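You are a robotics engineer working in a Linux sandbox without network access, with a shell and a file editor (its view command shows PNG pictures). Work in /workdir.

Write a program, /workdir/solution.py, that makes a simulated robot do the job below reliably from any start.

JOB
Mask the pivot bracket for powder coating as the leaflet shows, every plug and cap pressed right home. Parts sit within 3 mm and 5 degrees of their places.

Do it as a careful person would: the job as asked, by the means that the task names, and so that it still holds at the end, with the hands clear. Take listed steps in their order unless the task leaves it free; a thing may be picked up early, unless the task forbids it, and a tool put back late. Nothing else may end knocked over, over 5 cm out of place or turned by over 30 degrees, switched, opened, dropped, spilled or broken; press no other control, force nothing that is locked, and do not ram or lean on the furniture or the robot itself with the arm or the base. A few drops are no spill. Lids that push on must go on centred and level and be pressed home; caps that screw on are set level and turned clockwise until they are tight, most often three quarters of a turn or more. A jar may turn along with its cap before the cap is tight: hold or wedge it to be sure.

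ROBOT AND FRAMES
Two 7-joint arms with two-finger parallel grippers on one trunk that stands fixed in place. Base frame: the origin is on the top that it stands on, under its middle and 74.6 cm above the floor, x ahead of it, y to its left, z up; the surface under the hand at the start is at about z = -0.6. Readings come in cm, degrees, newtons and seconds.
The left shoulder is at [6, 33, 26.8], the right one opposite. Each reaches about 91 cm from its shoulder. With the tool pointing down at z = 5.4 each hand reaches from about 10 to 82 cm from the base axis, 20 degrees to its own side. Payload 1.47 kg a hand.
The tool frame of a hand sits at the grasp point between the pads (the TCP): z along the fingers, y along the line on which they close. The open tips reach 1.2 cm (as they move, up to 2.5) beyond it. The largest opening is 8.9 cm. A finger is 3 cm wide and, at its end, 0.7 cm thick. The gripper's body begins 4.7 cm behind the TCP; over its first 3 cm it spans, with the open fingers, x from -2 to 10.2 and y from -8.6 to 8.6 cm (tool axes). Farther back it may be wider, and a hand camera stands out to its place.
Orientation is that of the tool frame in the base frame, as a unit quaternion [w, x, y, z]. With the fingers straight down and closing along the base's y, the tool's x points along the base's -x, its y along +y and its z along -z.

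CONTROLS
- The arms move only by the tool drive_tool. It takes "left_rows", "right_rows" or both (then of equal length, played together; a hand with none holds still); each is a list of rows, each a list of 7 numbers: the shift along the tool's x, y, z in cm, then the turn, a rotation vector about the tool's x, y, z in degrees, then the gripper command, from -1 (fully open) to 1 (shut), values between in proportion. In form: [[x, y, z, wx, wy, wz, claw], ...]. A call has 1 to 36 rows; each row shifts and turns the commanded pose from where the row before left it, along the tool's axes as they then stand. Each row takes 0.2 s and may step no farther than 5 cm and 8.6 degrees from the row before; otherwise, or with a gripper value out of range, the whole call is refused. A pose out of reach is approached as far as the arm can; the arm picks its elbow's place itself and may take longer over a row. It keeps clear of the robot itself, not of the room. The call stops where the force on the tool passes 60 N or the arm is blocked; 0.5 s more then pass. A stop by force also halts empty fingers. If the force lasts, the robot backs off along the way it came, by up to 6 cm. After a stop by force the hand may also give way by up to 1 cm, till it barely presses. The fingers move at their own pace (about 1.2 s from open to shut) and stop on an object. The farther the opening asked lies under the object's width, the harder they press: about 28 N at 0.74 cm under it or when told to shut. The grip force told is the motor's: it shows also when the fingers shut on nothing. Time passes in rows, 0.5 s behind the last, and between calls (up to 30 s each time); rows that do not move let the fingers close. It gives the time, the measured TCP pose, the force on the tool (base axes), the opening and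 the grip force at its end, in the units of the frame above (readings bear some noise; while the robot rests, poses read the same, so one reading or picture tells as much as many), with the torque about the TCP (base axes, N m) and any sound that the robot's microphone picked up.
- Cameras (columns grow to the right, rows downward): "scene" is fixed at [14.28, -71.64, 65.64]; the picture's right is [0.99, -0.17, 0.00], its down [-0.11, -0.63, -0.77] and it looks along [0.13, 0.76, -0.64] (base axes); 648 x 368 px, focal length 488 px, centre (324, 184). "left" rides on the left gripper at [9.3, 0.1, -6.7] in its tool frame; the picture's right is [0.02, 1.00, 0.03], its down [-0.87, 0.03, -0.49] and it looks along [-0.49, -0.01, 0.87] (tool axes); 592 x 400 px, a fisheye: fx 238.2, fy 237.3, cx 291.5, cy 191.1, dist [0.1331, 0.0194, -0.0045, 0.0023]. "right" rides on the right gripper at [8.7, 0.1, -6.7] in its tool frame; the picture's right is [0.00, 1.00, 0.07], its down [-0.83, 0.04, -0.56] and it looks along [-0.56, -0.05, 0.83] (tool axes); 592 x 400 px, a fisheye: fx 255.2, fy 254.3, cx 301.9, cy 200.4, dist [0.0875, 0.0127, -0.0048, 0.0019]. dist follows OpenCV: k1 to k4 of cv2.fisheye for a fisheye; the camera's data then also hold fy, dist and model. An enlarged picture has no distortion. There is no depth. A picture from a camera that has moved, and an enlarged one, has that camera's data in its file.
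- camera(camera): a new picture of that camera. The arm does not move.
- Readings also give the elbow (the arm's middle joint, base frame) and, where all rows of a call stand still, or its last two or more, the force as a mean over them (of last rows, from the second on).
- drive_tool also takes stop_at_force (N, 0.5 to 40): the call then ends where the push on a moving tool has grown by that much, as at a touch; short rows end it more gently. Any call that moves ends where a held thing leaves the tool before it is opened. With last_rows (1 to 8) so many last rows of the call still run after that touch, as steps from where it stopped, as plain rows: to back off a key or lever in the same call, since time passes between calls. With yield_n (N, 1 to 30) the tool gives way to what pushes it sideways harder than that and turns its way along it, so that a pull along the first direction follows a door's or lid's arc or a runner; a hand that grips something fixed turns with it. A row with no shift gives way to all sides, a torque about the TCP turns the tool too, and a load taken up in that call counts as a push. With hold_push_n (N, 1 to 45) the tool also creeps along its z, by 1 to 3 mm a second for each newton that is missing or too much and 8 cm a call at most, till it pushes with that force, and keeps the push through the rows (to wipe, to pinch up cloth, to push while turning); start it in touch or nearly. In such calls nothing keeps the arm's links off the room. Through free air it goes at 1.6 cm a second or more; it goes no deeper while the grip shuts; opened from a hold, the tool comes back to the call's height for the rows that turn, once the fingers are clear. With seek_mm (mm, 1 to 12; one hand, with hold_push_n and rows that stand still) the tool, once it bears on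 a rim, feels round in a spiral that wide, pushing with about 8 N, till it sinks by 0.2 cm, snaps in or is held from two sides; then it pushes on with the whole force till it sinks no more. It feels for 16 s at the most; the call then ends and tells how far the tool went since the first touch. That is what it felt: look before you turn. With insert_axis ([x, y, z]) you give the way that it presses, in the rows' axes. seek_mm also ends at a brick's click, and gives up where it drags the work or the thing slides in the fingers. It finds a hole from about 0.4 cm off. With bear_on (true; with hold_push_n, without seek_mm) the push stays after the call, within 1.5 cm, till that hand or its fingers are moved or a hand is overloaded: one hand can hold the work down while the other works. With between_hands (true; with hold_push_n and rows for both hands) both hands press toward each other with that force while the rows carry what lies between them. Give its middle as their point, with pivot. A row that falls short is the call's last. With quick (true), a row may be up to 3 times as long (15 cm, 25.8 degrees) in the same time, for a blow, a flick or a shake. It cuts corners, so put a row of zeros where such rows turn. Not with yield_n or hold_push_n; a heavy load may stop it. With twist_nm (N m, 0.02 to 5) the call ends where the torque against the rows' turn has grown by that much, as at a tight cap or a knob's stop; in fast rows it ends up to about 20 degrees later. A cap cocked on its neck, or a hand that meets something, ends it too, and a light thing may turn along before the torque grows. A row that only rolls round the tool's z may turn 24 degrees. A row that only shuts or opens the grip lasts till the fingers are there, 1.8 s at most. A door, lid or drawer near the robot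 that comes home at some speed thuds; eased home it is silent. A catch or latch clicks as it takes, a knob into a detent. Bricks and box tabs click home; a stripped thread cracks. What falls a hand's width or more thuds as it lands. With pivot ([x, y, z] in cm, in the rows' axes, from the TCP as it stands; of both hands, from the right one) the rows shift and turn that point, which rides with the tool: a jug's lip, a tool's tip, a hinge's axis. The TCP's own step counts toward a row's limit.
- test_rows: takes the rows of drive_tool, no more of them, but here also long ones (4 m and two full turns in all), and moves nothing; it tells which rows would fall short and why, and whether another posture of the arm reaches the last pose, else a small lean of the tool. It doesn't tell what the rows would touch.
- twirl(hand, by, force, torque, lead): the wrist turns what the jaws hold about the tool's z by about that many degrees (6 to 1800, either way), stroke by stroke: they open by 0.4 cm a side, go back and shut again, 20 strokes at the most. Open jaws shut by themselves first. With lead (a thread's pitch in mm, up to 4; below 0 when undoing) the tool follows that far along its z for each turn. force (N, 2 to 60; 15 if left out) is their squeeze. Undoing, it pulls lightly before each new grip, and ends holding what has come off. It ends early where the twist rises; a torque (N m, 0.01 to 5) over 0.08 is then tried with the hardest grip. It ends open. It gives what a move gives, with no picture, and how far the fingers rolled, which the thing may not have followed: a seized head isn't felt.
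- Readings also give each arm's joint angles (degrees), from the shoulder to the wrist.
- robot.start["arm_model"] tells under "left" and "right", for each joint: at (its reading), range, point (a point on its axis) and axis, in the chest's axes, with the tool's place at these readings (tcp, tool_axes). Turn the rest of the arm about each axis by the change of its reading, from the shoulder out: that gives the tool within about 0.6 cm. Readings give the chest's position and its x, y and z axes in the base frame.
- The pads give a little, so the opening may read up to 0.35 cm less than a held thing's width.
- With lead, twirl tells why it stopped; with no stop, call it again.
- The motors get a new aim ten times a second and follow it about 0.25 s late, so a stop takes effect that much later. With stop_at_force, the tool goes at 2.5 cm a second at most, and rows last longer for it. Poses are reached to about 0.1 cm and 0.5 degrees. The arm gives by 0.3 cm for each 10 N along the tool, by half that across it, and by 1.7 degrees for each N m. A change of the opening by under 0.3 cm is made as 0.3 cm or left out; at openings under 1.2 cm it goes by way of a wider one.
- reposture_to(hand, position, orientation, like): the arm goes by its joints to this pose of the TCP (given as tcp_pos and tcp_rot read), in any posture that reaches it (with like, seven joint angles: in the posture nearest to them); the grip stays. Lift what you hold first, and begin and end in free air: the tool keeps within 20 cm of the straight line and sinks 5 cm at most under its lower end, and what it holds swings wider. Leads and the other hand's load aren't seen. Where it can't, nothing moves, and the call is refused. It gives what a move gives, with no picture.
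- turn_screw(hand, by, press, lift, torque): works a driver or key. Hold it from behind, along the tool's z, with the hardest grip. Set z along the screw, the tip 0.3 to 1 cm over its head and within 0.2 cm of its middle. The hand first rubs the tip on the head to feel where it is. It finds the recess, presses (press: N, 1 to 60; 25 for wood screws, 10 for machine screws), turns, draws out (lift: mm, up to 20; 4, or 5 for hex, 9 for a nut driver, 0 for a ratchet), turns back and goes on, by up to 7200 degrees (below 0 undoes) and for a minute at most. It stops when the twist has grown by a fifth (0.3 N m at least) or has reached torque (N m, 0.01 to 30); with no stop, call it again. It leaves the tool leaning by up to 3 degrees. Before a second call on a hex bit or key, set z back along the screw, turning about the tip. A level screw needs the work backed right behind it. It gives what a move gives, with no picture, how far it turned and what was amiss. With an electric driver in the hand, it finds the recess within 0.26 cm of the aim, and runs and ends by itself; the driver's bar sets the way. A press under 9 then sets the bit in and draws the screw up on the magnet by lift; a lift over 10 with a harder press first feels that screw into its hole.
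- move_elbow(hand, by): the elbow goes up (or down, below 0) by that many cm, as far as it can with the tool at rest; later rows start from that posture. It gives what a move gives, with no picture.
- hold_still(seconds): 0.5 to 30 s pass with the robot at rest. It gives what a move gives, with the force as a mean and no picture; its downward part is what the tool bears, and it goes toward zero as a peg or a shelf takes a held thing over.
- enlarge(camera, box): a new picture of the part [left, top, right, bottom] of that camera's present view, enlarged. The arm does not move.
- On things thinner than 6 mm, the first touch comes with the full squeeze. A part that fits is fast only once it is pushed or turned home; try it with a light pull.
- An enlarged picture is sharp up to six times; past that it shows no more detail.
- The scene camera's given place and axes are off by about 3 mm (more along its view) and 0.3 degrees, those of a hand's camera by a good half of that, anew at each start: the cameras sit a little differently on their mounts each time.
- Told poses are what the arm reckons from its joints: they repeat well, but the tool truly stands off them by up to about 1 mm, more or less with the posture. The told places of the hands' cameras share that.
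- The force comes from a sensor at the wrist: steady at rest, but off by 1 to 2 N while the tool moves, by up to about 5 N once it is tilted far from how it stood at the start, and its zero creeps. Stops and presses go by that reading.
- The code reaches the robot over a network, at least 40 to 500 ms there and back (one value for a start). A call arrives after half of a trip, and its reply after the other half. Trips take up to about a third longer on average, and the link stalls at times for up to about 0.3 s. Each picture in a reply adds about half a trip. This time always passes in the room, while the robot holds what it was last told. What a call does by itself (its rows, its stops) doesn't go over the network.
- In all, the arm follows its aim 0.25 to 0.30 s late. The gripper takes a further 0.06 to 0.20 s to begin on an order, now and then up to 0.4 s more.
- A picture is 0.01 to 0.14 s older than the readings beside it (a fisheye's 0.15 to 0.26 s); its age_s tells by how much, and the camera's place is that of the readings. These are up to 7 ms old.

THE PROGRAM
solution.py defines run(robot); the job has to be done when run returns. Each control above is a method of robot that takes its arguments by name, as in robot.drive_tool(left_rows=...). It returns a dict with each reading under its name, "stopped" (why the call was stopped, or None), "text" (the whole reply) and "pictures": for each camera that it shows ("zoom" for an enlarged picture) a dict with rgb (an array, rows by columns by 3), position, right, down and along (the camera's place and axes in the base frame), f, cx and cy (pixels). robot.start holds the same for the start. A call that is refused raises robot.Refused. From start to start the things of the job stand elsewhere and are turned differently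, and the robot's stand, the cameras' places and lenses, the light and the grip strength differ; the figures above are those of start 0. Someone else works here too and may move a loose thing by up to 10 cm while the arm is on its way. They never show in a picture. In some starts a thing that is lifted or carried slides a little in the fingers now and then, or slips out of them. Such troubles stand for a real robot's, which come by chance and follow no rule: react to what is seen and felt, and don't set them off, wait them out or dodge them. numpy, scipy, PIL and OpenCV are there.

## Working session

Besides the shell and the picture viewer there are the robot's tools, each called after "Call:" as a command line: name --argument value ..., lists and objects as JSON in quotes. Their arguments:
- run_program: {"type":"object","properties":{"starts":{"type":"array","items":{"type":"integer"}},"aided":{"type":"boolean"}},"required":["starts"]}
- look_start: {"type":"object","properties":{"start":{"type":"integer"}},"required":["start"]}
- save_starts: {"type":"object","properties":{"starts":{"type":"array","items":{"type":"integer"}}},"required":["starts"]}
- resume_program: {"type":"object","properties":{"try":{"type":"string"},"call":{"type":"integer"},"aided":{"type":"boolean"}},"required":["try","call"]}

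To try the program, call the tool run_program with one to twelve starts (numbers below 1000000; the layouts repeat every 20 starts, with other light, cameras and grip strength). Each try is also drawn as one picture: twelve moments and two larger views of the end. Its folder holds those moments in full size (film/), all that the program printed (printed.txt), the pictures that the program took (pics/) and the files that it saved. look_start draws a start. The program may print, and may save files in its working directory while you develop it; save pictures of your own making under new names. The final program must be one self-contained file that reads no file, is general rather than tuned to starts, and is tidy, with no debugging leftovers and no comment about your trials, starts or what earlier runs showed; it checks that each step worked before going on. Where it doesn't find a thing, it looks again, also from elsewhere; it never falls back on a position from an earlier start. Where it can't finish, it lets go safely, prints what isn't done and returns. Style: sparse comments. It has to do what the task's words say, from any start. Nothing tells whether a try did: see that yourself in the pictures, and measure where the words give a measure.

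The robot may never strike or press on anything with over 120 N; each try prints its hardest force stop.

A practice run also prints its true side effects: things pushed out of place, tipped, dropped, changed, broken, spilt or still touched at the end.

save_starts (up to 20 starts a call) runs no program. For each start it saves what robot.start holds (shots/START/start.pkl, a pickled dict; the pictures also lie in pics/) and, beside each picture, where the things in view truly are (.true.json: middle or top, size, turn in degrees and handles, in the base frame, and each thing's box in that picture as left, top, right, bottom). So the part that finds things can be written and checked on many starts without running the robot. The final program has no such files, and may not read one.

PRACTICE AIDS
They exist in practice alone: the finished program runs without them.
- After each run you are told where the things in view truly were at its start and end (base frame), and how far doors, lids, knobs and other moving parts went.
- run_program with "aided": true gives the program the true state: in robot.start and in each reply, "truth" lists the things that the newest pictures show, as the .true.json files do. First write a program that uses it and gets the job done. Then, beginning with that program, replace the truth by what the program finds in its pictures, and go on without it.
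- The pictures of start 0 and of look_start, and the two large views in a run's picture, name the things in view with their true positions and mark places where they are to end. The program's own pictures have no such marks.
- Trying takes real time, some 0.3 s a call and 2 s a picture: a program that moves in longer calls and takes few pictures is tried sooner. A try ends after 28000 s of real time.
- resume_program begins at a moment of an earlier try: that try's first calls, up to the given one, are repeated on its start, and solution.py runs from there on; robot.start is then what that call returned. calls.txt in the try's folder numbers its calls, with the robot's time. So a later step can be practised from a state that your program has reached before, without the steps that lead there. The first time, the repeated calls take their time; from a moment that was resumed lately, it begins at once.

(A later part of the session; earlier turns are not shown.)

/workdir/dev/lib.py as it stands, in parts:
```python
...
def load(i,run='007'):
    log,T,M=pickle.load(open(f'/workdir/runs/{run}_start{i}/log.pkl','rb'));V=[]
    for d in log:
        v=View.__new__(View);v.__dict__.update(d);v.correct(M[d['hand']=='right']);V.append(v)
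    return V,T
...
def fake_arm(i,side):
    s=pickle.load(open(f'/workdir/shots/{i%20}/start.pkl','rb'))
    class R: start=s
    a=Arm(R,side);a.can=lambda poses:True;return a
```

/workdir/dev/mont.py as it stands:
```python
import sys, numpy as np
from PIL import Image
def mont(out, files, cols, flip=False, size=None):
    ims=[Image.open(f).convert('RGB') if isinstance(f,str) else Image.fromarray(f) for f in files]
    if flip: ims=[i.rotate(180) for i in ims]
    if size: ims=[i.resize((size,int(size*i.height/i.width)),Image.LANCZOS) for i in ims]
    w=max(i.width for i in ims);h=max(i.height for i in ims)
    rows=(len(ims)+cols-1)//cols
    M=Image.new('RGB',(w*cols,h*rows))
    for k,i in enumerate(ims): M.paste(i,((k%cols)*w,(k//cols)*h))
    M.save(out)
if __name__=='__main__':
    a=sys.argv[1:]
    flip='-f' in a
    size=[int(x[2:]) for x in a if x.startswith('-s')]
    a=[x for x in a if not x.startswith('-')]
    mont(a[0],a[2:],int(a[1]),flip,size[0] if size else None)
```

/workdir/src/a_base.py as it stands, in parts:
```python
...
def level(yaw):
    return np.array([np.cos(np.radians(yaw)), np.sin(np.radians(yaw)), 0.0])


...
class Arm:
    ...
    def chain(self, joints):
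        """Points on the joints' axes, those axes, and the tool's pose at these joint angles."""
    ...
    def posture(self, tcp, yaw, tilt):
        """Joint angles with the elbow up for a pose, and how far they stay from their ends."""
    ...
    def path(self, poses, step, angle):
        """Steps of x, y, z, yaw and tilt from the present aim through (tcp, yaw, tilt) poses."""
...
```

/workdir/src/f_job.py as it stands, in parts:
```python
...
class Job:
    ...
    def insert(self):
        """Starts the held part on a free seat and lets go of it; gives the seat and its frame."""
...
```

```bash
cd /workdir && cat src/e_plan.py src/d_bench.py; cat dev/exp.py
```

```text
HOVER = 1.2


def skin(low, high, spacing):
    """Points on the faces of a box."""
    axes = [np.linspace(a, b, int((b - a) / spacing) + 2) for a, b in zip(low, high)]
    points = np.stack(np.meshgrid(*axes), -1).reshape(-1, 3)
    return points[((points == low) | (points == high)).any(1)]


class Hand:
    """Points on the fingers, as they sweep from an opening to a width, and on the hand behind them."""

    def __init__(self, width, opening):
        def rim(half, tip, sides):
            corners = [(-half, 0, -1.5), (-half, 0, tip), (half, 0, tip), (half, 0, -1.5)]
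            return [np.r_[joined(outline(corners, 0.4))[0], corners] + k * y * Y for y in sides for k in (1, -1)]

        self.width, self.opening, out = width, opening, opening / 2
        self.fingers = np.vstack(rim(PAD, TIP, np.linspace(width / 2, out + 0.6, 3)) + rim(0.8, 1.75, [out + 1.3]))
        self.body = np.vstack([skin((-1.6, -out - 1.9, -3), (1.6, out + 1.9, -1.3), 1.5),
                               skin((-1.6, -out - 5, -6), (1.6, out + 5, -3.6), 2.5),
                               skin((-2.6, -5, -9), (3.2, 5, -4.7), 2.5), skin((-4, -5, -28), (4, 5, -9), 4.5),
                               skin((-5.7, -2.5, -12), (-3, 2.5, -8), 3), skin((7.5, -1.4, -7), (10.4, 1.4, -5.3), 2),
                               skin((3, -1.4, -11), (11.6, 1.4, -7.3), 2)])

    def risk(self, bench, tcps, axes, skip=None):
        """The cost of coming near things at each of some TCP places; infinite where it would touch."""
        grounds, others = bench.grounds(), bench.obstacles(skip)
        tips = tcps[:, None] + self.fingers @ axes.T
        room = np.minimum(clearance(tips + 0.45 * Z, grounds), clearance(tips, others))
        room[clearance(tips, grounds) < 0.04] = 0
        free = room > 0.1
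        if free.any():
            room[free] = np.minimum(room[free], clearance(tcps[free, None] + self.body @ axes.T, grounds + others) - 0.6)
        return np.where(room > 0.1, 6 * np.maximum(1 - room / 0.55, 0) ** 2, np.inf)


def side_grips(part, yaw, tilt):
    """TCP places, as shifts along the yaw and upward, at which the pads take a part's barrel; and their costs."""
    kind, axes = part.kind, tool_axes(yaw, tilt)
    lowest = (np.array([[PAD, 0, TIP], [-PAD, 0, TIP]]) @ axes.T)[:, 2].min()
    heights = np.arange(0.06, 3.2, 0.15) - lowest - kind.reach(part.axis, -Z)
    shifts = np.stack(np.meshgrid(np.arange(-4, 4.01, 0.2), heights), -1).reshape(-1, 2)
    axis = part.axis @ axes
    back = (part.at(0) - part.centre - shifts @ [level(yaw), Z]) @ axes

    def depth(offsets):
        points = back[:, None] + offsets
        return np.minimum(PAD - np.abs(points[..., 0]), TIP - points[..., 2])

    barrel = depth(np.linspace(0.2, kind.held, 40)[:, None] * axis) - 0.05
    contact = (barrel > 0).mean(1) * (kind.held - 0.2)
    chord = np.linspace(-1, 1, 15)[:, None] * np.sqrt(kind.widest ** 2 - kind.radius ** 2) * np.cross(Y, axis)
    cover = PAD * abs(axis[0]) + TIP * axis[2] - back @ axis
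    cost = (4 * np.maximum(1.5 - contact, 0) ** 2 + np.maximum(1.0 - barrel.max(1), 0)
            + 2 * np.maximum(cover - 2 * kind.half + (0.9 if kind.is_plug else 0), 0) + 0.02 * np.abs(back[:, 0]))
    good = np.flatnonzero((contact > 0.7) & (barrel.max(1) > 0.2) & (depth(kind.held * axis + chord).max(1) < -0.12))
    good = good[np.argsort(cost[good])]
    return shifts[good], cost[good]


def end_grips(part, yaw, tilt):
    """Likewise for taking a lying part by its two ends, squarely or askew."""
    axes = tool_axes(yaw, tilt)
    lowest = (np.array([[PAD, 0, TIP], [-PAD, 0, TIP]]) @ axes.T)[:, 2].min()
    shifts = np.c_[np.arange(-3, 3.01, 0.2), np.full(31, 0.06 - lowest - part.kind.reach(part.axis, -Z))]
    middle = -(shifts @ [level(yaw), Z]) @ axes
    depth = np.minimum(PAD - np.abs(middle[:, 0]), TIP - middle[:, 2])
    cost = 2 * np.maximum(0.8 - depth, 0) + 0.1 * np.abs(middle[:, 0])
    good = np.flatnonzero(depth > 0.3)
    good = good[np.argsort(cost[good])]
    return shifts[good], cost[good]


def lean_of(held):
    """The angle of a held part's axis from the fingers' direction toward the camera side."""
    return float(np.degrees(np.arctan2(held.axis[0], held.axis[2])))


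def by_ends(held):
    return abs(held.axis[1]) > 0.3


def grip_width(held):
    return held.kind.reach(held.axis, Y) + held.kind.reach(held.axis, -Y) if by_ends(held) else 2 * held.kind.radius


def attitudes(held, axis):
    """The yaws and tilts at which a held part points along an axis."""
    if by_ends(held):
        turned = {tilt: tool_axes(0, tilt) @ held.axis for tilt in (0, -15, 15, -30, 30, 45)}
        found = [(heading(axis) - heading(a), tilt) for tilt, a in turned.items() if max(abs(a[2]), abs(axis[2])) < 0.37]
    elif abs(axis[2]) > 0.97:
        found = [(yaw, -lean_of(held)) for yaw in range(0, 360, 15)]
    else:
        found = [(heading(axis), between(axis, -Z) - lean_of(held)), (heading(axis) + 180, -between(axis, -Z) - lean_of(held))]
    return [(yaw, tilt) for yaw, tilt in found if -47 < tilt < 66]


def tilt_cost(tilt):
    return (tilt / 55) ** 2 if tilt > 0 else (tilt / 36) ** 2 + (tilt / 44) ** 8


class Planner:
    """Chooses how an arm takes a part and how it sets it on a seat or lays it down."""

    def __init__(self, arm, bench):
        self.arm, self.bench, self.known = arm, bench, {}

    def route(self, tcp, yaw, tilt):
        """The lowest way to a pose that clears everything, with room for a part in the fingers."""
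        hand = Hand(0, max(self.arm.opening, 3))
        points = np.vstack([hand.fingers[::6], hand.body, skin((-3.5, -1.5, 2), (3.5, 1.5, 4.3), 1.5)])
        solids = self.bench.grounds() + self.bench.obstacles()
        best = None
        for over in self.bench.table + np.array([11, 14, 17, 20, 26, 34]):
            poses = self.arm.route(tcp, yaw, tilt, over)
            crossing = self.arm.path(poses[:-1], 2, 10)[len(self.arm.path(poses[:1], 2, 10)) - 1:]
            room = min(clearance(p[:3] + points @ tool_axes(*p[3:]).T, solids) for p in crossing)
            if best is None or room > best[0] + 0.1:
                best = room, poses
            if room > 1.5:
                break
        return best[1]

    def reaches(self, tcp, yaw, tilt):
        key = tuple(np.rint(np.r_[tcp / 2, wrap(yaw), tilt]))
            yaw = self.arm.unwound(tcp, yaw)
            self.known[key] = self.arm.posture(tcp, yaw, tilt)[1] > 4 and self.arm.can(self.route(tcp, yaw, tilt))

    def seat_goals(self, kind):
        frame = self.bench.bracket
        return [(0.7 * seat.rank + 0.06 * seat.tries, seat.part(frame, seat.entry), seat)
                for seat in self.bench.seats if seat.kind is kind and not seat.filled]

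    def free_goals(self, part, away_from=None):
        """Poses on the bare table from which a part is easy to take again."""
        bench, arm, kind = self.bench, self.arm, part.kind
        spots = np.array([(x, y, bench.table + 0.5) for x in range(16, 56, 2) for y in range(-52, 53, 2)], float)
        solids = bench.grounds()[1:] + bench.obstacles(part)
        solids += [] if away_from is None else [rod(away_from - 9 * Z, Z, 9, 2)]
        room = np.min([solid(spots) for solid in solids], 0)
        reach = np.linalg.norm((spots - arm.shoulder)[:, :2], axis=1)
        cost = np.abs(reach - 40) / 8 + np.linalg.norm(spots - part.centre, axis=1) / 40 + np.maximum(8 - room, 0) / 2
        hand, goals, used = Hand(0, 6), [], []
        for k in np.argsort(cost):
            spot = spots[k] - 0.5 * Z
            if len(used) == 3 or room[k] < 4 or any(np.linalg.norm(spot - u) < 8 for u in used):
                continue
            for aside in (0, 40, -40, 80, -80):
                yaw = arm.bearing(spot) + aside
                again = (spot + 4 * Z, yaw + 100, 0) if kind is BLUE and not part.upright else (spot + 3.5 * Z - 2 * level(yaw), yaw, 55)
                if hand.risk(bench, again[0][None], tool_axes(*again[1:]), part)[0] > 0 or arm.posture(*again)[1] < 8:
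                    continue
                used += [] if used and used[-1] is spot else [spot]
                lying = turn(Z * (yaw - 80 * (kind is BLUE))) @ turn(-Y * kind.rests[0]) @ X
                poses = [({BLUE: 0, GREEN: 6}.get(kind, 2), lying)] + [(0, -Z)] * (kind is not RED)
                poses += [(0.5, unit(0.3 * level(yaw + flip) - Z)) for flip in (0, 180) if kind is GREEN]
                for extra, axis in poses:
                    goals.append((extra + 0.2 * cost[k] + abs(aside) / 200, Part(kind, spot + (kind.reach(axis, -Z) + 0.1) * Z, axis), None))
        return goals

    def placing(self, held, goals, bound=np.inf, part=None):
        """The cheapest (cost, seat, pose) that brings a held part to one of the goals, if any."""
        hand, best = Hand(grip_width(held), grip_width(held) + 0.7), None
        liked = self.bench.bracket.yaw - self.arm.sign * 130
        options = [(cost + tilt_cost(tilt) + 0.3 * (wrap(yaw - liked) / 90) ** 2 * (seat is not None), yaw, tilt, goal, seat)
                   for cost, goal, seat in goals for yaw, tilt in attitudes(held, goal.axis)]
        for cost, yaw, tilt, goal, seat in sorted(options, key=lambda o: o[0]):
            if cost >= bound:
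                break
            axes = tool_axes(yaw, tilt)
            tcp = goal.nose - axes @ held.nose if seat else goal.centre - axes @ held.centre
            cost += hand.risk(self.bench, tcp[None], axes, seat or part)[0]
            if cost < bound and seat and not goal.upright:
                cost += hand.risk(self.bench, tcp[None] - (HOVER + seat.entry) * goal.axis, axes, seat)[0]
            if cost < bound and self.reaches(tcp, yaw, tilt):
                bound, best = cost, (cost, seat, (tcp, yaw, tilt))
        return best

    def picks(self, part, goals):
        """The hand's attitudes for taking a part, each with its own cost and the least of placing it."""
        if part.upright:
            ways = [(yaw, side_grips, 0) for yaw in range(0, 360, 15)]
        else:
            ways = [(heading(part.axis) + by, end_grips if by % 180 else side_grips, 7 if by % 90 else by % 180 / 90)
                    for by in np.arange(0, 360, 22.5)]
        for yaw, grips, extra in ways:
            aside = wrap(yaw - self.arm.bearing(part.centre)) * self.arm.sign
            for tilt in (-40, -35, -30, -20, -10, 0, 10, 20, 30, 45, 50, 55, 60):
                held = part.in_tool(part.centre, tool_axes(yaw, tilt))
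                later = [cost + tilt_cost(t) for cost, goal, _ in goals for _, t in attitudes(held, goal.axis)[:2]]
                if later:
                    cost = tilt_cost(tilt) + 0.15 * ((aside + 70) / 90) ** 2 + extra
                    yield cost, min(later), yaw, tilt, grips

    def plan(self, part, goals, bound):
        """The cheapest (cost, hand, pose) for taking a part to one of the goals, if any is under a bound."""
        best, hopeless = None, set()
        for own, later, yaw, tilt, grips in sorted(self.picks(part, goals), key=lambda p: p[0] + p[1]):
            if own + later >= bound:
                break
            shifts, costs = grips(part, yaw, tilt)
            keep = np.flatnonzero(own + later + costs < bound)[:80]
            if not len(keep):
                continue
            axes, tcps = tool_axes(yaw, tilt), part.centre + shifts[keep] @ [level(yaw), Z]
            if self.arm.posture(tcps[0], self.arm.unwound(tcps[0], yaw), tilt)[1] < 4:
                continue
            width = grip_width(part.in_tool(part.centre, axes))
            options = []
            for play, extra in ((0.9, 0), (0.5, 0.8)):
                if not options or min(o[0] for o in options) > own + costs[0] + extra:
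                    hand = Hand(width, width + play)
                    totals = own + extra + costs[keep] + hand.risk(self.bench, tcps, axes, part)
                    options += [(total, hand, tcp) for total, tcp in zip(totals, tcps)]
            for cost, hand, tcp in sorted(options, key=lambda o: o[0])[:4]:
                held = part.in_tool(tcp, axes)
                key = tuple(np.round(np.r_[held.centre, held.axis], 1))
                if cost + later >= bound or key in hopeless or not self.reaches(tcp, yaw, tilt):
                    continue
                placed = self.placing(held, goals, bound - cost, part)
                if placed:
                    best = cost + placed[0], hand, (tcp, yaw, tilt)
                    bound = best[0] - 0.15
                else:
                    hopeless.add(key)
        return best


BOARD_TOP = 1.8
PLUG_BOARD, PEG_BOARD, TUB = (8.2, 8.2), (8.2, 6.0), (5.4, 5.4)
PEGS = [(x, y, BOARD_TOP) for x in (-5.2, 0, 5.2) for y in (-3, 3)]
PEG_RADII = [0.58, 0.58, 0.3, 0.3, 0.3, 0.3]
TUB_TOP = 9.7
LEAFLET_SLOPE = 1.85
BRACKET_BOXES = [((-7.4, -13.6, -3), (7.8, 13.6, -1.2)), ((-6.8, -13, -3), (7.2, 13, 0)), ((3.2, -13, 0), (7.2, 13, 6)),
                 ((-1.2, 11.8, -3), (1.2, 16.3, 1.4)), ((-1.2, -16.3, -3), (1.2, -11.8, 1.4))]


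def board_edges(half, eye):
    """The edges of a board's top, the foot of the sides that face an eye, and the tops of its pegs."""
    feet = [(points, along) for points, along in rectangle(half, 0, 0.8) if np.cross(along[0], Z) @ (eye - points[0]) > 3]
    pegs = [circle(peg + Z, radius - 0.06, 14) for peg, radius in zip(PEGS, PEG_RADII) if half == PEG_BOARD]
    return joined(rectangle(half, BOARD_TOP, 0.5) + feet + pegs)


def box_distance(points, low, high):
    gap = np.maximum(np.array(low) - points, points - np.array(high))
    return np.linalg.norm(np.maximum(gap, 0), axis=-1) + np.minimum(gap.max(-1), 0)


def block(frame, low, high):
    return lambda points: box_distance(frame.local(points), low, high)


def rod(foot, axis, length, radius):
    def distance(points):
        along = (points - foot) @ axis
        out = np.sqrt(np.maximum(((points - foot) ** 2).sum(-1) - along ** 2, 0))
        return box_distance(np.stack([along, out], -1), (0, -radius), (length, radius))
    return distance


def clearance(points, solids):
    """The least distance, up to 2 cm, of each set of points from any of the solids."""
    middle = points.reshape(-1, 3).mean(0)
    span = np.linalg.norm(points - middle, axis=-1).max() + 2
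    return np.min([np.full(points.shape[:-2], 2.0)] + [s(points).min(-1) for s in solids if s(middle) < span], 0)


class Seat:
    """A place on the bracket for a plug or cap, with the way along which it goes on."""

    def __init__(self, name, kind, base, way, stroke, rank=0):
        self.name, self.kind, self.stroke, self.rank = name, kind, stroke, rank
        self.local = Part(kind, base + way * (SHANK * kind.is_plug - kind.half), way)
        self.entry = 0.65 if kind.is_plug else 1.3
        self.empty()

    def empty(self):
        self.filled = self.snapped = self.pressed = False
        self.tries = self.presses = 0

    def part(self, frame, depth=None):
        """Its part with the nose a depth past the first touch; right home if none is given."""
        home = self.local.carried(frame.origin, frame.axes)
        return home.posed(home.centre + home.axis * (0 if depth is None else depth - self.stroke), home.axis)


class Bench:
    """What stands on the bench."""

    def __init__(self, bracket, columns):
        self.bracket, self.columns = bracket, columns
        self.boards = {}
        self.leaflet = Frame(bracket.world([10, 0, -PLATE_OVER_TABLE]), bracket.yaw)
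        self.tub = None
        self.parts = []
        self.seats = ([Seat('side port', BLUE, base, X, SHANK) for base in BRACKET_PORTS]
                      + [Seat('middle bore', GREEN, BRACKET_BORE, -Z, SHANK)]
                      + [Seat('hole', RED, base, -Z, SHANK, base[2] > 0) for base in BRACKET_HOLES]
                      + [Seat('stud', YELLOW, base, -Z, 2.2, base[0] < 0) for base in BRACKET_STUDS]
                      + [Seat('pin', ORANGE, base, -Z, 2.8) for base in BRACKET_PINS])

    @property
    def table(self):
        return self.bracket.origin[2] - PLATE_OVER_TABLE

    def find_furniture(self, views):
        images, flat = [np.log(grey(v)) for v in views], (self.table, self.table)
        rim = outline([(8, 21, 8 * LEAFLET_SLOPE), (0, 21, 0.1), (0, -21, 0.1), (8, -21, 8 * LEAFLET_SLOPE)], 2)
        x, y, _ = self.leaflet.origin
        frame, score = match_outline(views, images, rim, [(x - 6, x + 18), (y - 27, y + 27), flat, (-48, 48)], [1.5, 1.5, 1, 4], 0.4)
        if score > 0.6:
            self.leaflet = frame
        frame, score = match_outline(views, images, rectangle(TUB, TUB_TOP, 1.5),
                                     [(20, 75), (36, 66), flat, (-45, 45)], [1.5, 1.5, 1, 10], 0.4, TUB_TOP)
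        self.tub = frame if score > 0.68 else None

    def find_board(self, half, views, palettes, ranges):
        """Looks for a board within ranges of x, y and yaw; tells whether it is there."""
        images = [np.clip(hues(p.balanced(v)).sum(-1), 0, 0.35) + 0.15 * np.log(grey(v)) for v, p in zip(views, palettes)]
        for other in set(self.boards) - {half}:
            rim = self.boards[other].world(joined(rectangle(other, BOARD_TOP, 2) + rectangle(other, 0, 2))[0])
            for view, image in zip(views, images):
                if ((rim - view.eye) @ view.axes[:, 2]).min() > 1:
                    cv2.fillConvexPoly(image, cv2.convexHull(view.project(rim).astype(np.int32)), float('nan'))
        frame, score = match_outline(views, images, rectangle(half, BOARD_TOP, 1.2),
                                     [*ranges[:2], (self.table, self.table), ranges[2]], [1.5, 1.5, 1, 9], 0.35, BOARD_TOP)
        rim = frame.world(joined(rectangle(half, BOARD_TOP, 1.2))[0])
        seen = np.any([v.shows(rim) for v in views], 0).mean()
        if seen < 0.55 or score < 0.7 * seen:
            return False
        if half == PEG_BOARD:
            frame = min((frame, Frame(frame.origin, frame.yaw + 180)), key=lambda f: self.light_on_wide_pegs(f, views))

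        def place(x):
            return Frame(frame.origin + x * [1, 1, 0], frame.yaw + 8 * x[2])

        nearest = sorted(views, key=lambda v: np.linalg.norm(v.eye - frame.origin))[:2]
        shift, _ = fit_edges(nearest, lambda eye: board_edges(half, eye), place, lambda x: x / 0.3, np.zeros(3), (0.6, 0.3, 0.15))
        self.boards[half] = place(shift)
        return True

    def board_tops(self):
        return np.array([frame.world((x, y, BOARD_TOP)) for (a, b), frame in self.boards.items()
                         for x in np.arange(0.7 - a, a - 0.5) for y in np.arange(0.7 - b, b - 0.5)]).reshape(-1, 3)

    @staticmethod
    def light_on_wide_pegs(frame, views):
        tops = frame.world(joined([circle(np.add(peg, Z), 0.42, 12) for peg in PEGS[:2]])[0])
        return np.mean(np.concatenate([sample(np.log(grey(v)), v.project(tops[v.shows(tops)])) for v in views] + [[5.0]]))

    def floors(self, view, pixel):
        """The heights on which a part seen at a pixel may rest, and whether they have holes."""
        tops = [(frame, (0, 0), half, BOARD_TOP, half == PLUG_BOARD) for half, frame in self.boards.items()]
        tops += [(self.bracket, (-1.8, 0), (5, 13), 0, True), (self.bracket, (5.2, 0), (2, 13), 6, True),
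                 (self.bracket, (0, 0), (1, 1), 1.8, True)]
        floors, bare = [], True
        for frame, middle, half, z, holes in tops:
            outside = (np.abs(frame.local(view.at_height(pixel, frame.origin[2] + z + 1))[:2] - middle) - half).max()
            if outside < 1.2:
                floors.append((frame.origin[2] + z, holes))
            bare &= outside > -1.2
        return floors + [(self.table, False)] * bool(bare)

    def may_hold(self, view, pixel):
        """Whether a pixel shows the part of the bench that the hands work on, not the leaflet."""
        spot = view.at_height(pixel, self.table + 1)
        sight = spot + np.linspace(0, 1, 60)[:, None] * (view.eye - spot)
        return -3 < spot[0] < 72 and abs(spot[1]) < 62 and self.leaflet_distance(sight).min() > 0

    def leaflet_distance(self, points):
        local = self.leaflet.local(points)
        above = local @ unit([-LEAFLET_SLOPE, 0, 1])
        return np.maximum(box_distance(local, (0, -21, -5), (19.3, 21, 26.5)), above)

    def grounds(self):
        """The solids with level tops, whose heights are known well."""
        return ([lambda points: points[..., 2] - self.table]
                + [block(frame, (-x, -y, -5), (x, y, BOARD_TOP)) for (x, y), frame in self.boards.items()]
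                + [block(self.bracket, *box) for box in BRACKET_BOXES])

    def obstacles(self, skip=None):
        """All other solids, without one part or seat."""
        frame = self.bracket
        solids = [self.leaflet_distance, rod(frame.origin, Z, 1.8, 1.95)] + [rod(foot, Z, 40, 6.2) for foot in self.columns]
        solids += [rod(frame.world(port), frame.axes[:, 0], 1.6, 1.45) for port in BRACKET_PORTS]
        solids += [rod(seat.part(frame).nose, Z, seat.stroke, seat.kind.radius - 0.27)
                   for seat in self.seats if not seat.kind.is_plug and seat is not skip]
        if self.tub:
            solids.append(block(self.tub, (-6, -6, -5), (6, 6, TUB_TOP)))
        if PEG_BOARD in self.boards:
            solids += [rod(peg, Z, 1.0, radius) for peg, radius in zip(self.boards[PEG_BOARD].world(PEGS), PEG_RADII)
                       if not (isinstance(skip, Part) and np.linalg.norm((skip.centre - peg)[:2]) < 0.5)]
        for part in [p for p in self.parts if p is not skip] + [s.part(frame) for s in self.seats if s.filled and s is not skip]:
            solids += [rod(part.at(0), part.axis, 2 * part.kind.half, part.kind.radius),
                       rod(part.at(part.kind.held), part.axis, 0.3, part.kind.widest)]
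        return solids




import pickle,time,traceback,functools
np.set_printoptions(suppress=True,linewidth=250,precision=2)
_run=run
def run(robot):
    F=open('out.txt','w');G={'t':0,'job':None,'truth':{}}
    def P(*a): print('%4.0f'%G['t'],*a,file=F,flush=True)
    def fmt(x):
        if isinstance(x,Part): return f"<{x.kind.name} {x.centre} tilt {between(x.axis,-Z):.0f} h {heading(x.axis):.0f} s{x.score:.2f}>"
        if isinstance(x,Seat): return f"<{x.name} {x.local.centre[:2]}>"
        if isinstance(x,Frame): return f"<F {x.origin} {x.yaw:.1f}>"
        if isinstance(x,Hand): return f"<H {x.width:.1f} {x.opening:.1f}>"
        if isinstance(x,Kind): return x.name
        if isinstance(x,(tuple,list)): return '('+' '.join(fmt(y) for y in x)+')'
        if isinstance(x,float): return '%.2f'%x
        return str(x)
    def tr(c,kind):
        T=[t for t in G.get('last',[]) if t['name']==kind.name.replace(' ',' masking ')]
        if not T: return ''
        t=min(T,key=lambda t:np.linalg.norm(t['centre']-c));return f"true-est {t['centre']-c} tilt {t['tilt']}"
    def hook(cls,name,after=None,before=None):
        f=getattr(cls,name)
        def g(self,*a,**k):
            if cls is Job: G['job']=self
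            b=before(self,*a) if before else None;t0=time.process_time()
            try: r=f(self,*a,**k)
            except Miss as e:
                if not hasattr(e,'told'): e.told=1;P('MISS in',name,':',e,'|',self.arm.tcp,self.arm.yaw,self.arm.tilt,self.arm.joints,self.arm.opening,self.arm.squeeze,[f.name for f in traceback.extract_tb(e.__traceback__) if f.name!='g'])
                raise
            except robot.Refused as e:
                if not hasattr(e,'told'): e.told=1;P('MISS REFUSED',name,e)
                raise
            if after: after(self,r,b,time.process_time()-t0,*a)
            return r
        setattr(cls,name,g)
    def rd(self,r,b,dt,reply):
        G['t']=reply['clock'];G['last']=reply.get('truth',[])
        h=[l for l in reply['text'].split('\n') if l.startswith('heard')]
        st=reply.get('stopped')
        if h or (st and 'as was asked' not in st): P('   !',h,(st or '')[:90],'F',self.force)
        j=G['job'];G['elbow']=min(G.get('elbow',99),reply[self.side+'_elbow'][2])
        if j and j.held is not None and self is j.arm:
            T=[t for t in G['last'] if t['name']==j.held.kind.name.replace(' ',' masking ')]
            if T:
                t=min(T,key=lambda t:np.linalg.norm(t['centre']-self.tcp));c=(t['centre']-self.tcp)@self.axes
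                e=t['tilt']-between(self.axes@j.held.axis,-Z)
                if np.linalg.norm(c)<6 and ('h' not in G or np.linalg.norm(c-G['h'][0])>0.17 or abs(e-G['h'][1])>3):
                    if 'h' in G: self.squeeze>2 and P('     slid',c-G['h0'],'tilt err %.0f'%e,'F',self.force,self.opening,self.squeeze)
                    else: G['h0']=c
                    G['h']=c,e
        else: G.pop('h',None)
        if 'trace' in G: G['trace'].append((self.tcp,self.force))
    hook(Arm,'read',rd)
    def pb(self,*a): G['trace']=[]
    def pa(self,r,b,dt,goal,way,force,bias):
        T=G.pop('trace');flat=np.eye(3)-np.outer(way,way)
        if T: P('  push',force,' '.join('%.2f/%.0f'%((goal-p)@way,-(f-bias)@way) for p,f in T if -(f-bias)@way>1.5 or p is T[-1][0]),'lat',(flat@(self.tcp-goal))@self.axes,'%.0fN'%np.linalg.norm(flat@(self.force-bias)))
    hook(Arm,'push',pa,pb)
    hook(Job,'calibrate_hand',lambda s,r,b,dt,f:P('cal',fmt(s.frames[s.arm]),s.arm.mount))
    hook(Job,'take_stock',lambda s,r,b,dt,f:P('stock',fmt(list(s.bench.boards.values())),fmt(s.bench.leaflet),fmt(s.bench.tub),[sum(p.kind is k for p in s.bench.parts) for k in KINDS],'%.0fs'%dt))
    hook(Job,'look_closely',lambda s,r,b,dt,spot:P(' looked',s.arm.side,[sum(p.kind is k for p in s.bench.parts) for k in KINDS],'%.0fs'%dt))
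    hook(Planner,'plan',lambda s,r,b,dt,part,goals,bound:P(' plan','seat' if goals and goals[0][2] else 'free',fmt(part),tr(part.centre,part.kind),'->',fmt(r),'%.0fs'%dt))
    hook(Job,'pick',lambda s,r,b,dt,*a:P(' picked',s.held.centre,'lean %.0f'%lean_of(s.held),'w',s.arm.opening,s.arm.squeeze,tr(s.held.carried(s.arm.tcp,s.arm.axes).centre,s.held.kind)))
    hook(Job,'inspect',lambda s,r,b,dt,tk:P(' inspect <','yaw %.0f tilt %.0f'%(s.arm.yaw,s.arm.tilt),'dheld',s.held.centre-b.centre,'dlean %.1f s%.2f'%(lean_of(s.held)-lean_of(b),s.held.score),'dframe',(r.origin-s.bench.bracket.origin)@s.arm.axes,'w',s.arm.opening,s.arm.squeeze,tr(s.held.carried(s.arm.tcp,s.arm.axes).centre,s.held.kind)),lambda s,tk:s.held)
    hook(Job,'seated',lambda s,r,b,dt,seat,f:P(' seated',r,tr(seat.part(f).centre,seat.kind)))
    hook(Job,'press',lambda s,r,b,dt,seat,f:P(' PRESSED',fmt(seat),tr(seat.part(f).centre,seat.kind)))
    hook(Job,'let_go',lambda s,r,b,dt,l:P(' laid',fmt(s.bench.parts[-1])))
    hook(Job,'insert');hook(Job,'lay_down');hook(Job,'find_bracket');hook(Job,'go');hook(Job,'rest');hook(Job,'survey',None,lambda s,n:P('SURVEY',n))
    hook(Job,'fit_one',None,lambda s,p:P('FIT',fmt(p)))
    hook(Arm,'zoom',lambda s,r,b,dt,*a:G.update(view=r))
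    import types,sys
    M=sys.modules['sol']=types.ModuleType('sol')
    for c in (View,Frame,Kind,Part,Palette,Seat,Bench): c.__module__='sol';setattr(M,c.__name__,c)
    def dump(name,*a): pickle.dump(a,open('%s%04d.pkl'%(name,G['t']),'wb'))
    hook(Planner,'plan',lambda s,r,b,dt,part,goals,bound:r is None and not (goals and goals[0][2]) and dump('noplan',s.bench,part,s.arm.side))
    def sh(s,r,b,dt,view,ax,lean=None):
        if lean: P('  check dnose',r.nose-s.held.nose,'dback',r.at(0)-s.held.at(0),'s%.2f'%r.score,'w',s.arm.opening,s.arm.squeeze)
    hook(Job,'see_held',sh)
    def ins(s,r,b,dt,tk):
        c=s.held.carried(s.arm.tcp,s.arm.axes).centre;T=[t for t in G.get('last',[]) if 'masking' in t['name']]
        dump('ins',G['view'],b,s.held,tk,s.palettes[s.arm],r,T and min(T,key=lambda t:np.linalg.norm(t['centre']-c)))
    hook(Job,'inspect',ins,lambda s,tk:s.held)
    try: _run(robot)
    finally:
        j=G['job']
        if j and j.bench: P('END',sum(s.pressed for s in j.bench.seats),fmt(list(j.frames.values())),'cpu %.0f'%time.process_time(),'elbow',G['elbow'])
```

```bash
cd /workdir && ls runs/020_start8 | grep -v pkl; awk '{print}' runs/020_start8/calls.txt | awk -F'[ :]+' 'NR>0' | grep -n -E "9(2[0-9]|3[0-9]|4[0-9]|5[0-9])\.[0-9]" | cut -c1-300 | head -40; head -12 runs/020_start8/out.txt | cut -c1-250; cat dev/pic.py; cat dev/show.sh
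```

```text
calls.txt
film
film.png
out.txt
pics
printed.txt
solution.py
856:856 921.9 s drive_tool
857:857 922.9 s drive_tool
858:858 923.8 s drive_tool
859:859 926.1 s drive_tool
860:860 927.8 s drive_tool
861:861 928.0 s enlarge
862:862 928.4 s test_rows
863:863 928.7 s test_rows
864:864 935.6 s drive_tool
865:865 943.3 s drive_tool
866:866 944.2 s drive_tool
867:867 945.8 s drive_tool
868:868 946.3 s test_rows
869:869 946.5 s test_rows
870:870 954.5 s drive_tool
871:871 956.0 s drive_tool
872:872 957.1 s drive_tool
  37 cal <F [36.54 -0.48  2.18] 14.4> [ 0.17  0.11  0.01 -0.05 -0.14 -0.07]
  68 cal <F [36.52 -0.45  2.24] 14.5> [ 0.07 -0.13 -0.28 -0.06 -0.02  0.09]
  68 stock (<F [30.37 31.19 -0.16] 30.7> <F [ 39.76 -30.25  -0.16] 259.9>) <F [53.89 -1.78 -0.16] 9.5> None [2, 1, 5, 4, 2] 9s
  68 FIT <medium plug [37.81 29.35  2.14] tilt 0 h -22 s0.75>
  87  looked left [2, 1, 5, 4, 2] 2s
  87  plan seat <medium plug [37.86 29.36  2.08] tilt 0 h 87 s0.80> true-est [0.04 0.04 0.02] tilt 0 -> (2.38 <H 1.6 2.5> ([38.71 30.21  4.71] 225 60)) 1s
 106  picked [-1.73 -0.    2.39] lean -60 w 1.51 18.5 true-est [0.09 0.01 0.02] tilt 0
 110  inspect < yaw -166 tilt -30 dheld [-0.03  0.03 -0.03] dlean 0.6 s0.66 dframe [-0.02  0.01 -0.01] w 1.56 18.6 true-est [ 0.05 -0.03 -0.02] tilt 90
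 117   push 5 0.51/3 0.21/7 lat [-0.  0. -0.] 1N
 120   push 17 0.09/11 0.02/15 lat [-0.01  0.04 -0.02] 1N
 122    ! ['heard: snap']  F [-17.9  -5.2   1.5]
 122   push 46 0.43/16 0.23/19 lat [ 0.    0.05 -0.  ] 2N
# usage: pic.py rundir t0 t1 [t0 t1 ...] -> prints picture files taken in these time spans
import sys,os,re
d=sys.argv[1]; ts=list(map(float,sys.argv[2:]))
calls=[l.split() for l in open(d+'/calls.txt') if re.match(r'\d+ ',l)]
pc=[(float(c[1]),c[3]) for c in calls if c[3] in('enlarge','camera')]
files=sorted([f for f in os.listdir(d+'/pics') if f.endswith('.png') and not f.startswith('000')],key=lambda f:int(f.split('_')[0]))
pc=pc[len(pc)-len(files):]
print(' '.join(d+'/pics/'+f for (t,k),f in zip(pc,files) if any(a<=t<=b for a,b in zip(ts[::2],ts[1::2]))))
#!/bin/bash
# show.sh run start t0 t1 [width]
awk -v a=$3 -v b=$4 '$1>=a&&$1<=b' /workdir/runs/$1_start$2/out.txt | sed -E 's/(\.[0-9]{2})[0-9]+/\1/g; s/ +/ /g; s/\[ /[/g; s/ \]/]/g; s/true-est/T/' | cut -c1-${5:-190}
```

```bash
cd /workdir && grep -n -E "MISS|FIT|SURVEY|laid|stock|END|thud" runs/020_start15/out.txt | sed -E 's/(\.[0-9]{2})[0-9]+/\1/g; s/ +/ /g; s/\[ /[/g; s/ \]/]/g; s/true-est/T/' | cut -c1-170 | sed -n 1,90p
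```

```text
3: 72 stock (<F [29.53 12.52 -0.75] 34.2> <F [38.44 -39.23 -0.75] 303.0>) <F [54.35 -12.35 -0.75] 6.5> None [2, 1, 5, 4, 2] 10s
4: 72 FIT <medium plug [37.07 11.09 1.55] tilt 0 h 41 s0.73>
15: 143 FIT <medium plug [34.02 15.74 1.51] tilt 0 h 122 s0.73>
26: 203 FIT <large plug [44.05 25.64 0.92] tilt 0 h -2 s0.41>
39: 266 FIT <small plug [32.5 8.02 1.52] tilt 0 h -91 s0.89>
50: 320 FIT <small plug [29.51 12.57 1.52] tilt 0 h 116 s0.92>
61: 382 FIT <small plug [26.32 17.13 1.52] tilt 0 h 126 s0.93>
72: 433 FIT <small plug [24.91 9.47 1.52] tilt 0 h -80 s0.92>
83: 494 FIT <small plug [20.92 29.47 0.04] tilt 96 h 28 s0.93>
88: 526 laid <small plug [46.01 31.98 0.] tilt 96 h 39 s0.00>
89: 526 FIT <small plug [46.01 31.98 0.] tilt 96 h 39 s0.00>
92: 556 MISS in pick : the grip missed | [44.24 30.71 5.42] 39.47 60 [-73.7 -70. 115.7 137. 176.5 -10.5 -75.9] 2.18 0.2 ['pick']
93: 563 FIT <small plug [46.02 32. 0.04] tilt 96 h 40 s0.93>
96: 600 MISS in pick : the grip missed | [44.2 30.64 5.16] 39.52 60 [-73.8 -69.9 116. 137. 176.5 -10.4 -75.3] 2.18 0.1 ['pick']
97: 605 FIT <small plug [46.02 31.95 0.04] tilt 96 h 40 s0.86>
100: 638 MISS in pick : the grip missed | [44.32 30.78 5.48] 39.54 60 [-74. -69.8 115.6 136.8 176.5 -10.8 -76.3] 2.15 0.0 ['pick']
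101: 644 FIT <small plug [46.06 31.96 0.04] tilt 96 h 40 s0.87>
104: 682 MISS in pick : the grip missed | [44.25 30.61 5.41] 39.43 60 [-73.7 -69.7 115.7 137. 176.4 -10.5 -76.1] 2.18 0.1 ['pick']
105: 688 FIT <small plug [46.07 31.95 0.04] tilt 96 h 40 s0.86>
108: 724 MISS in pick : the grip missed | [44.24 30.79 4.79] 39.41 60 [-74.4 -70.4 116.7 136.6 176.5 -10.3 -75.4] 2.18 0.0 ['pick']
109: 730 SURVEY 0
110: 734 MISS in survey : a pose is out of reach | [36.37 37.81 43.02] -46.99 35.05 [97.8 -68.9 -34.6 106.1 133.3 -94.7 -175.6] 8.88 0.1 ['survey', 'overview', 'move']
111: 736 SURVEY 1
112: 739 MISS in survey : a pose is out of reach | [30.76 40.34 29.16] 40.50 20.10 [55.4 -39.7 -32.2 136.7 139.7 -74.4 -101.3] 8.88 0.1 ['survey', 'overview', 'move']
113: 741 SURVEY 2
114: 744 MISS in survey : a pose is out of reach | [31.49 41.13 32.84] -44.45 20.34 [85.7 -73.3 -40.9 125.3 134.6 -94.8 -175.3] 8.88 0.0 ['survey', 'overview', 'move']
115: 746 SURVEY 3
116: 749 MISS in survey : a pose is out of reach | [30.81 40.32 29.63] 40.61 19.99 [56.1 -39.9 -32.3 135.9 139.7 -75.3 -101.2] 8.88 0.1 ['survey', 'overview', 'move']
117: 751 FIT <thin cap [44.24 -43.88 2.44] tilt 0 h 5 s0.93>
128: 820 FIT <thin cap [39.66 -46.28 2.44] tilt 0 h -144 s0.83>
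139: 890 FIT <thin cap [38.98 -36.41 2.44] tilt 0 h 59 s0.94>
150: 946 FIT <thin cap [34.44 -42.23 2.44] tilt 0 h -120 s0.90>
165:1002 FIT <wide cap [39.54 -33.18 2.73] tilt 0 h 82 s0.87>
177:1065 FIT <wide cap [33.47 -34.83 2.73] tilt 0 h 157 s0.95>
189:1135 END 13 (<F [38.46 -11.09 1.62] 14.9> <F [38.39 -11.05 1.65] 14.7>) cpu 63 elbow 33.53
```

```bash
cd /workdir && dev/show.sh 020 15 494 606 240; python3 dev/pic.py runs/020_start15 526 560; grep -E " (54[0-9]|55[0-9])\.[0-9] s" runs/020_start15/calls.txt; python3 - <<'E'
import pickle,numpy as np
s=pickle.load(open('/workdir/shots/15/start.pkl','rb'))
print(s['arm_model']['left']['range'], s['arm_model']['right']['range'])
E
```

```text
 494 PRESSED <hole [5.2 4.5]> T [-0.03 0.02 0.07] tilt 1
 494 FIT <small plug [20.92 29.47 0.04] tilt 96 h 28 s0.93>
 500 looked left [0, 0, 1, 4, 2] 1s
 500 plan seat <small plug [20.97 29.55 0.04] tilt 96 h 28 s0.84> T [-0.07 -0.05 0.06] tilt 96 -> None 0s
 500 plan free <small plug [20.97 29.55 0.04] tilt 96 h 28 s0.84> T [-0.07 -0.05 0.06] tilt 96 -> (4.68 <H 1.3 2.2> ([20.09 29.08 2.22] 207.90 30)) 0s
 516 picked [-1.98 0. 1.41] lean -126 w 1.26 24.0 T [-0.07 -0.01 0.08] tilt 96
 526 laid <small plug [46.01 31.98 0.] tilt 96 h 39 s0.00>
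 526 FIT <small plug [46.01 31.98 0.] tilt 96 h 39 s0.00>
 530 looked left [0, 0, 1, 4, 2] 0s
 530 plan seat <small plug [46.02 32. 0.04] tilt 96 h 40 s0.93> T [-0.02 0. 0.06] tilt 96 -> (5.33 <H 1.3 2.2> ([44.32 30.6 1.9] 39.55 60)) 0s
 556 MISS in pick : the grip missed | [44.24 30.71 5.42] 39.47 60 [-73.7 -70. 115.7 137. 176.5 -10.5 -75.9] 2.18 0.2 ['pick']
 563 FIT <small plug [46.02 32. 0.04] tilt 96 h 40 s0.93>
 576 looked left [0, 0, 1, 4, 2] 0s
 576 plan seat <small plug [46.02 31.95 0.04] tilt 96 h 40 s0.86> T [-0.02 0.05 0.06] tilt 96 -> (5.33 <H 1.3 2.2> ([44.32 30.54 1.9] 39.71 60)) 0s
 600 MISS in pick : the grip missed | [44.2 30.64 5.16] 39.52 60 [-73.8 -69.9 116. 137. 176.5 -10.4 -75.3] 2.18 0.1 ['pick']
 605 FIT <small plug [46.02 31.95 0.04] tilt 96 h 40 s0.86>
runs/020_start15/pics/530_zoom.png runs/020_start15/pics/534_zoom.png runs/020_start15/pics/540_zoom.png
498 540.5 s drive_tool
499 542.4 s drive_tool
500 544.2 s drive_tool
501 547.3 s drive_tool
502 550.4 s drive_tool
503 553.4 s drive_tool
504 554.9 s drive_tool
505 556.3 s drive_tool
[[-175.0, 175.0], [-116.0, 118.0], [-175.0, 175.0], [-3.0, 181.0], [-175.0, 175.0], [-95.0, 178.0], [-175.0, 175.0]] [[-175.0, 175.0], [-116.0, 118.0], [-175.0, 175.0], [-3.0, 181.0], [-175.0, 175.0], [-95.0, 178.0], [-175.0, 175.0]]
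```

```bash
cd /workdir && for s in 8 9 11 12 14; do echo == $s; grep -E "MISS|SURVEY|END|thud|stopped" runs/020_start$s/out.txt | sed -E 's/(\.[0-9]{2})[0-9]+/\1/g; s/ +/ /g; s/\[ /[/g; s/ \]/]/g; s/true-est/T/' | cut -c1-170; done
```

```text
== 8
 756 MISS in insert : the part does not go on | [30.2 3.51 8.84] 150.00 0.18 [16.6 8.8 39.9 134.2 -8.9 39.4 -87.] 1.33 15.5 ['insert']
 862 MISS in pick : the grip missed | [36.11 -27.28 4.17] 72.05 0 [-20.3 -8.6 33.4 161.8 10.8 25.9 -69.1] 3.69 0.1 ['pick']
 943 ! [] stopped in row 34 (right hand): the force on the tool passed its limit at 106 N (the readi F [1.2 0.4 5.7]
 943 MISS in go : stopped in row 34 (right hand): the force on the tool passed its limit at 106 N (the readings are from after the stop); the commanded pose is now the me
1015 MISS in insert : the part has slid in the fingers | [29.71 1.56 8.6] -120.0 -30.31 [35.1 13.9 31.3 127.9 -34.5 64.8 -31.1] 1.17 10.7 ['insert']
1272 END 14 (<F [36.54 -0.48 2.18] 14.4> <F [36.52 -0.45 2.24] 14.5>) cpu 69 elbow 22.79
== 9
 999 END 14 (<F [33.32 -7.45 1.74] 30.2> <F [33.36 -7.4 1.73] 30.2>) cpu 66 elbow 31.52
== 11
 457 ! ['heard: thud'] stopped in row 12 (left hand): the held thing left the tool; the commanded pose is now the F [-0.4 -0.5 -0.2]
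 457 MISS in go : stopped in row 12 (left hand): the held thing left the tool; the commanded pose is now the measured one | [24.22 13.19 13.89] -147.13 9.65 [49.3 -32.1 -
 665 MISS in pick : the part has slid in the fingers | [21.18 38.83 7.42] -105.0 20 [-22.3 -38.4 -17.9 175.7 1.9 56.9 -141.] 1.2 0.2 ['pick']
 666 ! [] stopped in row 1 (left hand): the held thing left the tool; the commanded pose is now the F [-0.1 -0.9 -0.1]
1109 MISS in pick : the part has slid in the fingers | [18.45 -23.27 7.71] 180.0 20 [15.3 -36. 13.4 173.3 18.6 62. -166.7] 1.91 16.1 ['pick']
1163 MISS in pick : the grip missed | [42.08 -29.88 4.65] -1.42 55 [-61.9 -58.9 108.1 165.6 175.2 35.6 -101.8] 2.83 0.1 ['pick']
1182 MISS in fit_one : the part is no longer there | [21.44 -7.3 16.45] 113.99 -5 [7.6 -42.6 50.9 151.3 30.2 64.5 -79.7] 2.88 0.1 ['fit_one']
1218 MISS in pick : the grip missed | [42.16 -29.88 4.78] -1.37 55 [-61.8 -59. 107.9 165.7 175.3 35.7 -102.] 2.88 0.1 ['pick']
1246 MISS in go : a pose is out of reach | [42.45 -27.93 11.18] -15.11 54.30 [67. 84.6 56.5 24.6 68.1 -70.8 -93.4] 2.99 0.1 ['go', 'move']
1288 MISS in pick : the grip missed | [42.23 -29.88 4.68] -1.42 55 [-62.1 -59.2 108.2 165.5 175.3 36. -101.9] 2.88 0.0 ['pick']
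1393 END 14 (<F [28.88 2.28 2.36] 0.5> <F [28.85 2.2 2.39] 0.2>) cpu 76 elbow 25.39
== 12
 32 MISS in calibrate_hand : the bracket is not seen clearly | [38.14 -5.63 22.85] -151.25 5 [-70.6 -16.9 112.2 107.3 21.8 69.4 -117.3] 0.0 16.5 ['calibrate_hand']
 663 ! ['heard: snap'] stopped in row 2 (left hand): the force on the tool passed its limit at 60 N (the readings F [0.1 -0.3 0.7]
1067 END 14 (<F [38.49 -5.16 1.51] 8.9> <F [38.59 -5.07 1.44] 8.8>) cpu 80 elbow 34.69
== 14
 474 MISS in go : a pose is out of reach | [16.76 24.86 15.65] -115.45 6.80 [17.8 -86.8 6.5 178.6 13.2 89.1 -97.6] 2.2 0.0 ['go', 'move']
 982 END 14 (<F [38.59 -7.85 2.24] 6.3> <F [38.52 -7.87 2.28] 6.1>) cpu 59 elbow 33.58
```

```bash
cd /workdir && cat dev/lib.py | head -40; cat > /tmp/a.py <<'E'
import sys; sys.path.insert(0,'/workdir/dev')
from lib import *
np.set_printoptions(suppress=True,linewidth=250,precision=0)
arm=fake_arm(15,'left')
p,a,t,r=arm.chain(np.zeros(7)); print(p-arm.shoulder,t-arm.shoulder)
for tilt in (55,):
  for reach in (30,38,46,54,62,70):
    print(reach, ' | '.join('%s %d'%(arm.posture(arm.shoulder*[1,1,0]+level(-20)*reach+2.5*Z,-20+aside,tilt)[0][[1,3,4,5]],arm.posture(arm.shoulder*[1,1,0]+level(-20)*reach+2.5*Z,-20+aside,tilt)[1]) for aside in (-120,-80,-40,0,40,80)))
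print(arm.posture(np.array([44.32,30.6,1.9]),39.55,60))
arm=fake_arm(11,'right')
print(arm.posture(np.array([42.1,-29.9,2.6]),-1.4,55))
E
python3 /tmp/a.py
```

```text
import pickle,time,json,glob,sys
sys.path.insert(0,'/workdir/dev')
for _f in sorted(glob.glob('/workdir/src/*.py')): exec(compile(open(_f).read(),_f,'exec'))
from mont import mont
np.set_printoptions(suppress=True,linewidth=200,precision=2)
def start_views(i):
    s=pickle.load(open(f'/workdir/shots/{i}/start.pkl','rb'))
    class R: start=s
    o=[]
    for h in ('left','right'):
        a=Arm(R,h);o.append(View(s['pictures'][h],a.tcp,a.axes,8.88,a.mount))
    return o
def truth(i):
    T={}
    for c in ['scene','left','right']:
        for t in json.load(open(f'/workdir/shots/{i}/pics/000_{c}.true.json'))['things']: T[(t['name'],tuple(t['centre']))]=t
    return list(T.values())
def dots(im,uv,col=(255,0,255),r=12):
    for q in np.reshape(uv,(-1,2)):
        if np.abs(q).max()<3000: cv2.circle(im,tuple((q*16).round().astype(int)),r,col,-1,cv2.LINE_AA,4)
    return im
S10=[0,1,2,4,5,7,9,13,16,17]
def load(i,run='007'):
    log,T,M=pickle.load(open(f'/workdir/runs/{run}_start{i}/log.pkl','rb'));V=[]
    for d in log:
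        v=View.__new__(View);v.__dict__.update(d);v.correct(M[d['hand']=='right']);V.append(v)
    return V,T
import types
sys.modules['sol']=sys.modules[__name__]
def noplan(f):
    b,p,side=pickle.load(open(f,'rb'));K={k.name:k for k in KINDS}
    for q in b.parts+[p]+[s.local for s in b.seats]+b.seats: q.kind=K[q.kind.name]
    return b,p,side
def fake_arm(i,side):
    s=pickle.load(open(f'/workdir/shots/{i%20}/start.pkl','rb'))
    class R: start=s
    a=Arm(R,side);a.can=lambda poses:True;return a
[[  0.   0.   0.]
 [  0.   0.   0.]
 [ -0.   0.  29.]
 [  5.   0.  29.]
 [ -2.   0.  64.]
 [ -2.   0.  64.]
 [-10.  -0.  73.]] [-10.  -0.  88.]
30 [ 27. 129.  29.  74.] 12 | [ 16. 149.  60.  62.] 10 | [  4. 169. 106.  53.] 4 | [  59.  174.   -0. -107.] -12 | [   4.  169. -106.   53.] 4 | [ 16. 149. -60.  62.] 10
38 [ 36. 112.  30.  79.] 17 | [ 23. 136.  62.  62.] 18 | [ 12. 156. 111.  50.] 9 | [ 45. 166.   0. -86.] 8 | [  12.  156. -111.   50.] 9 | [ 23. 136. -62.  62.] 18
46 [47. 91. 32. 87.] 23 | [ 32. 121.  61.  62.] 25 | [ 20. 142. 111.  43.] 14 | [ 41. 155.   0. -71.] 24 | [  20.  142. -111.   43.] 14 | [ 32. 121. -61.  62.] 25
54 [63. 63. 32. 97.] 31 | [ 42. 105.  57.  62.] 34 | [ 69. 134.  35. -13.] 46 | [ 42. 141.   0. -58.] 36 | [ 69. 134. -35. -13.] 46 | [ 41. 105. -57.  62.] 34
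62 [ 91.  12.  20. 113.] -90 | [53. 84. 53. 65.] 44 | [ 67. 117.  38.  -5.] 51 | [ 46. 125.   0. -47.] 48 | [ 67. 117. -38.  -5.] 51 | [ 53.  84. -53.  65.] 44
70 [ 91.  12.  13. 108.] -90 | [71. 51. 49. 73.] 46 | [62. 95. 54.  9.] 56 | [ 53. 107.   0. -35.] 59 | [ 62.  95. -54.   9.] 56 | [ 71.  51. -48.  73.] 46
(array([  26.,   17.,    2.,  153., -107.,   57.,  169.]), np.float64(5.545511614536139))
(array([ 30.,  48., -15., 169.,  10., -86.,  21.]), np.float64(8.53154943925118))
```

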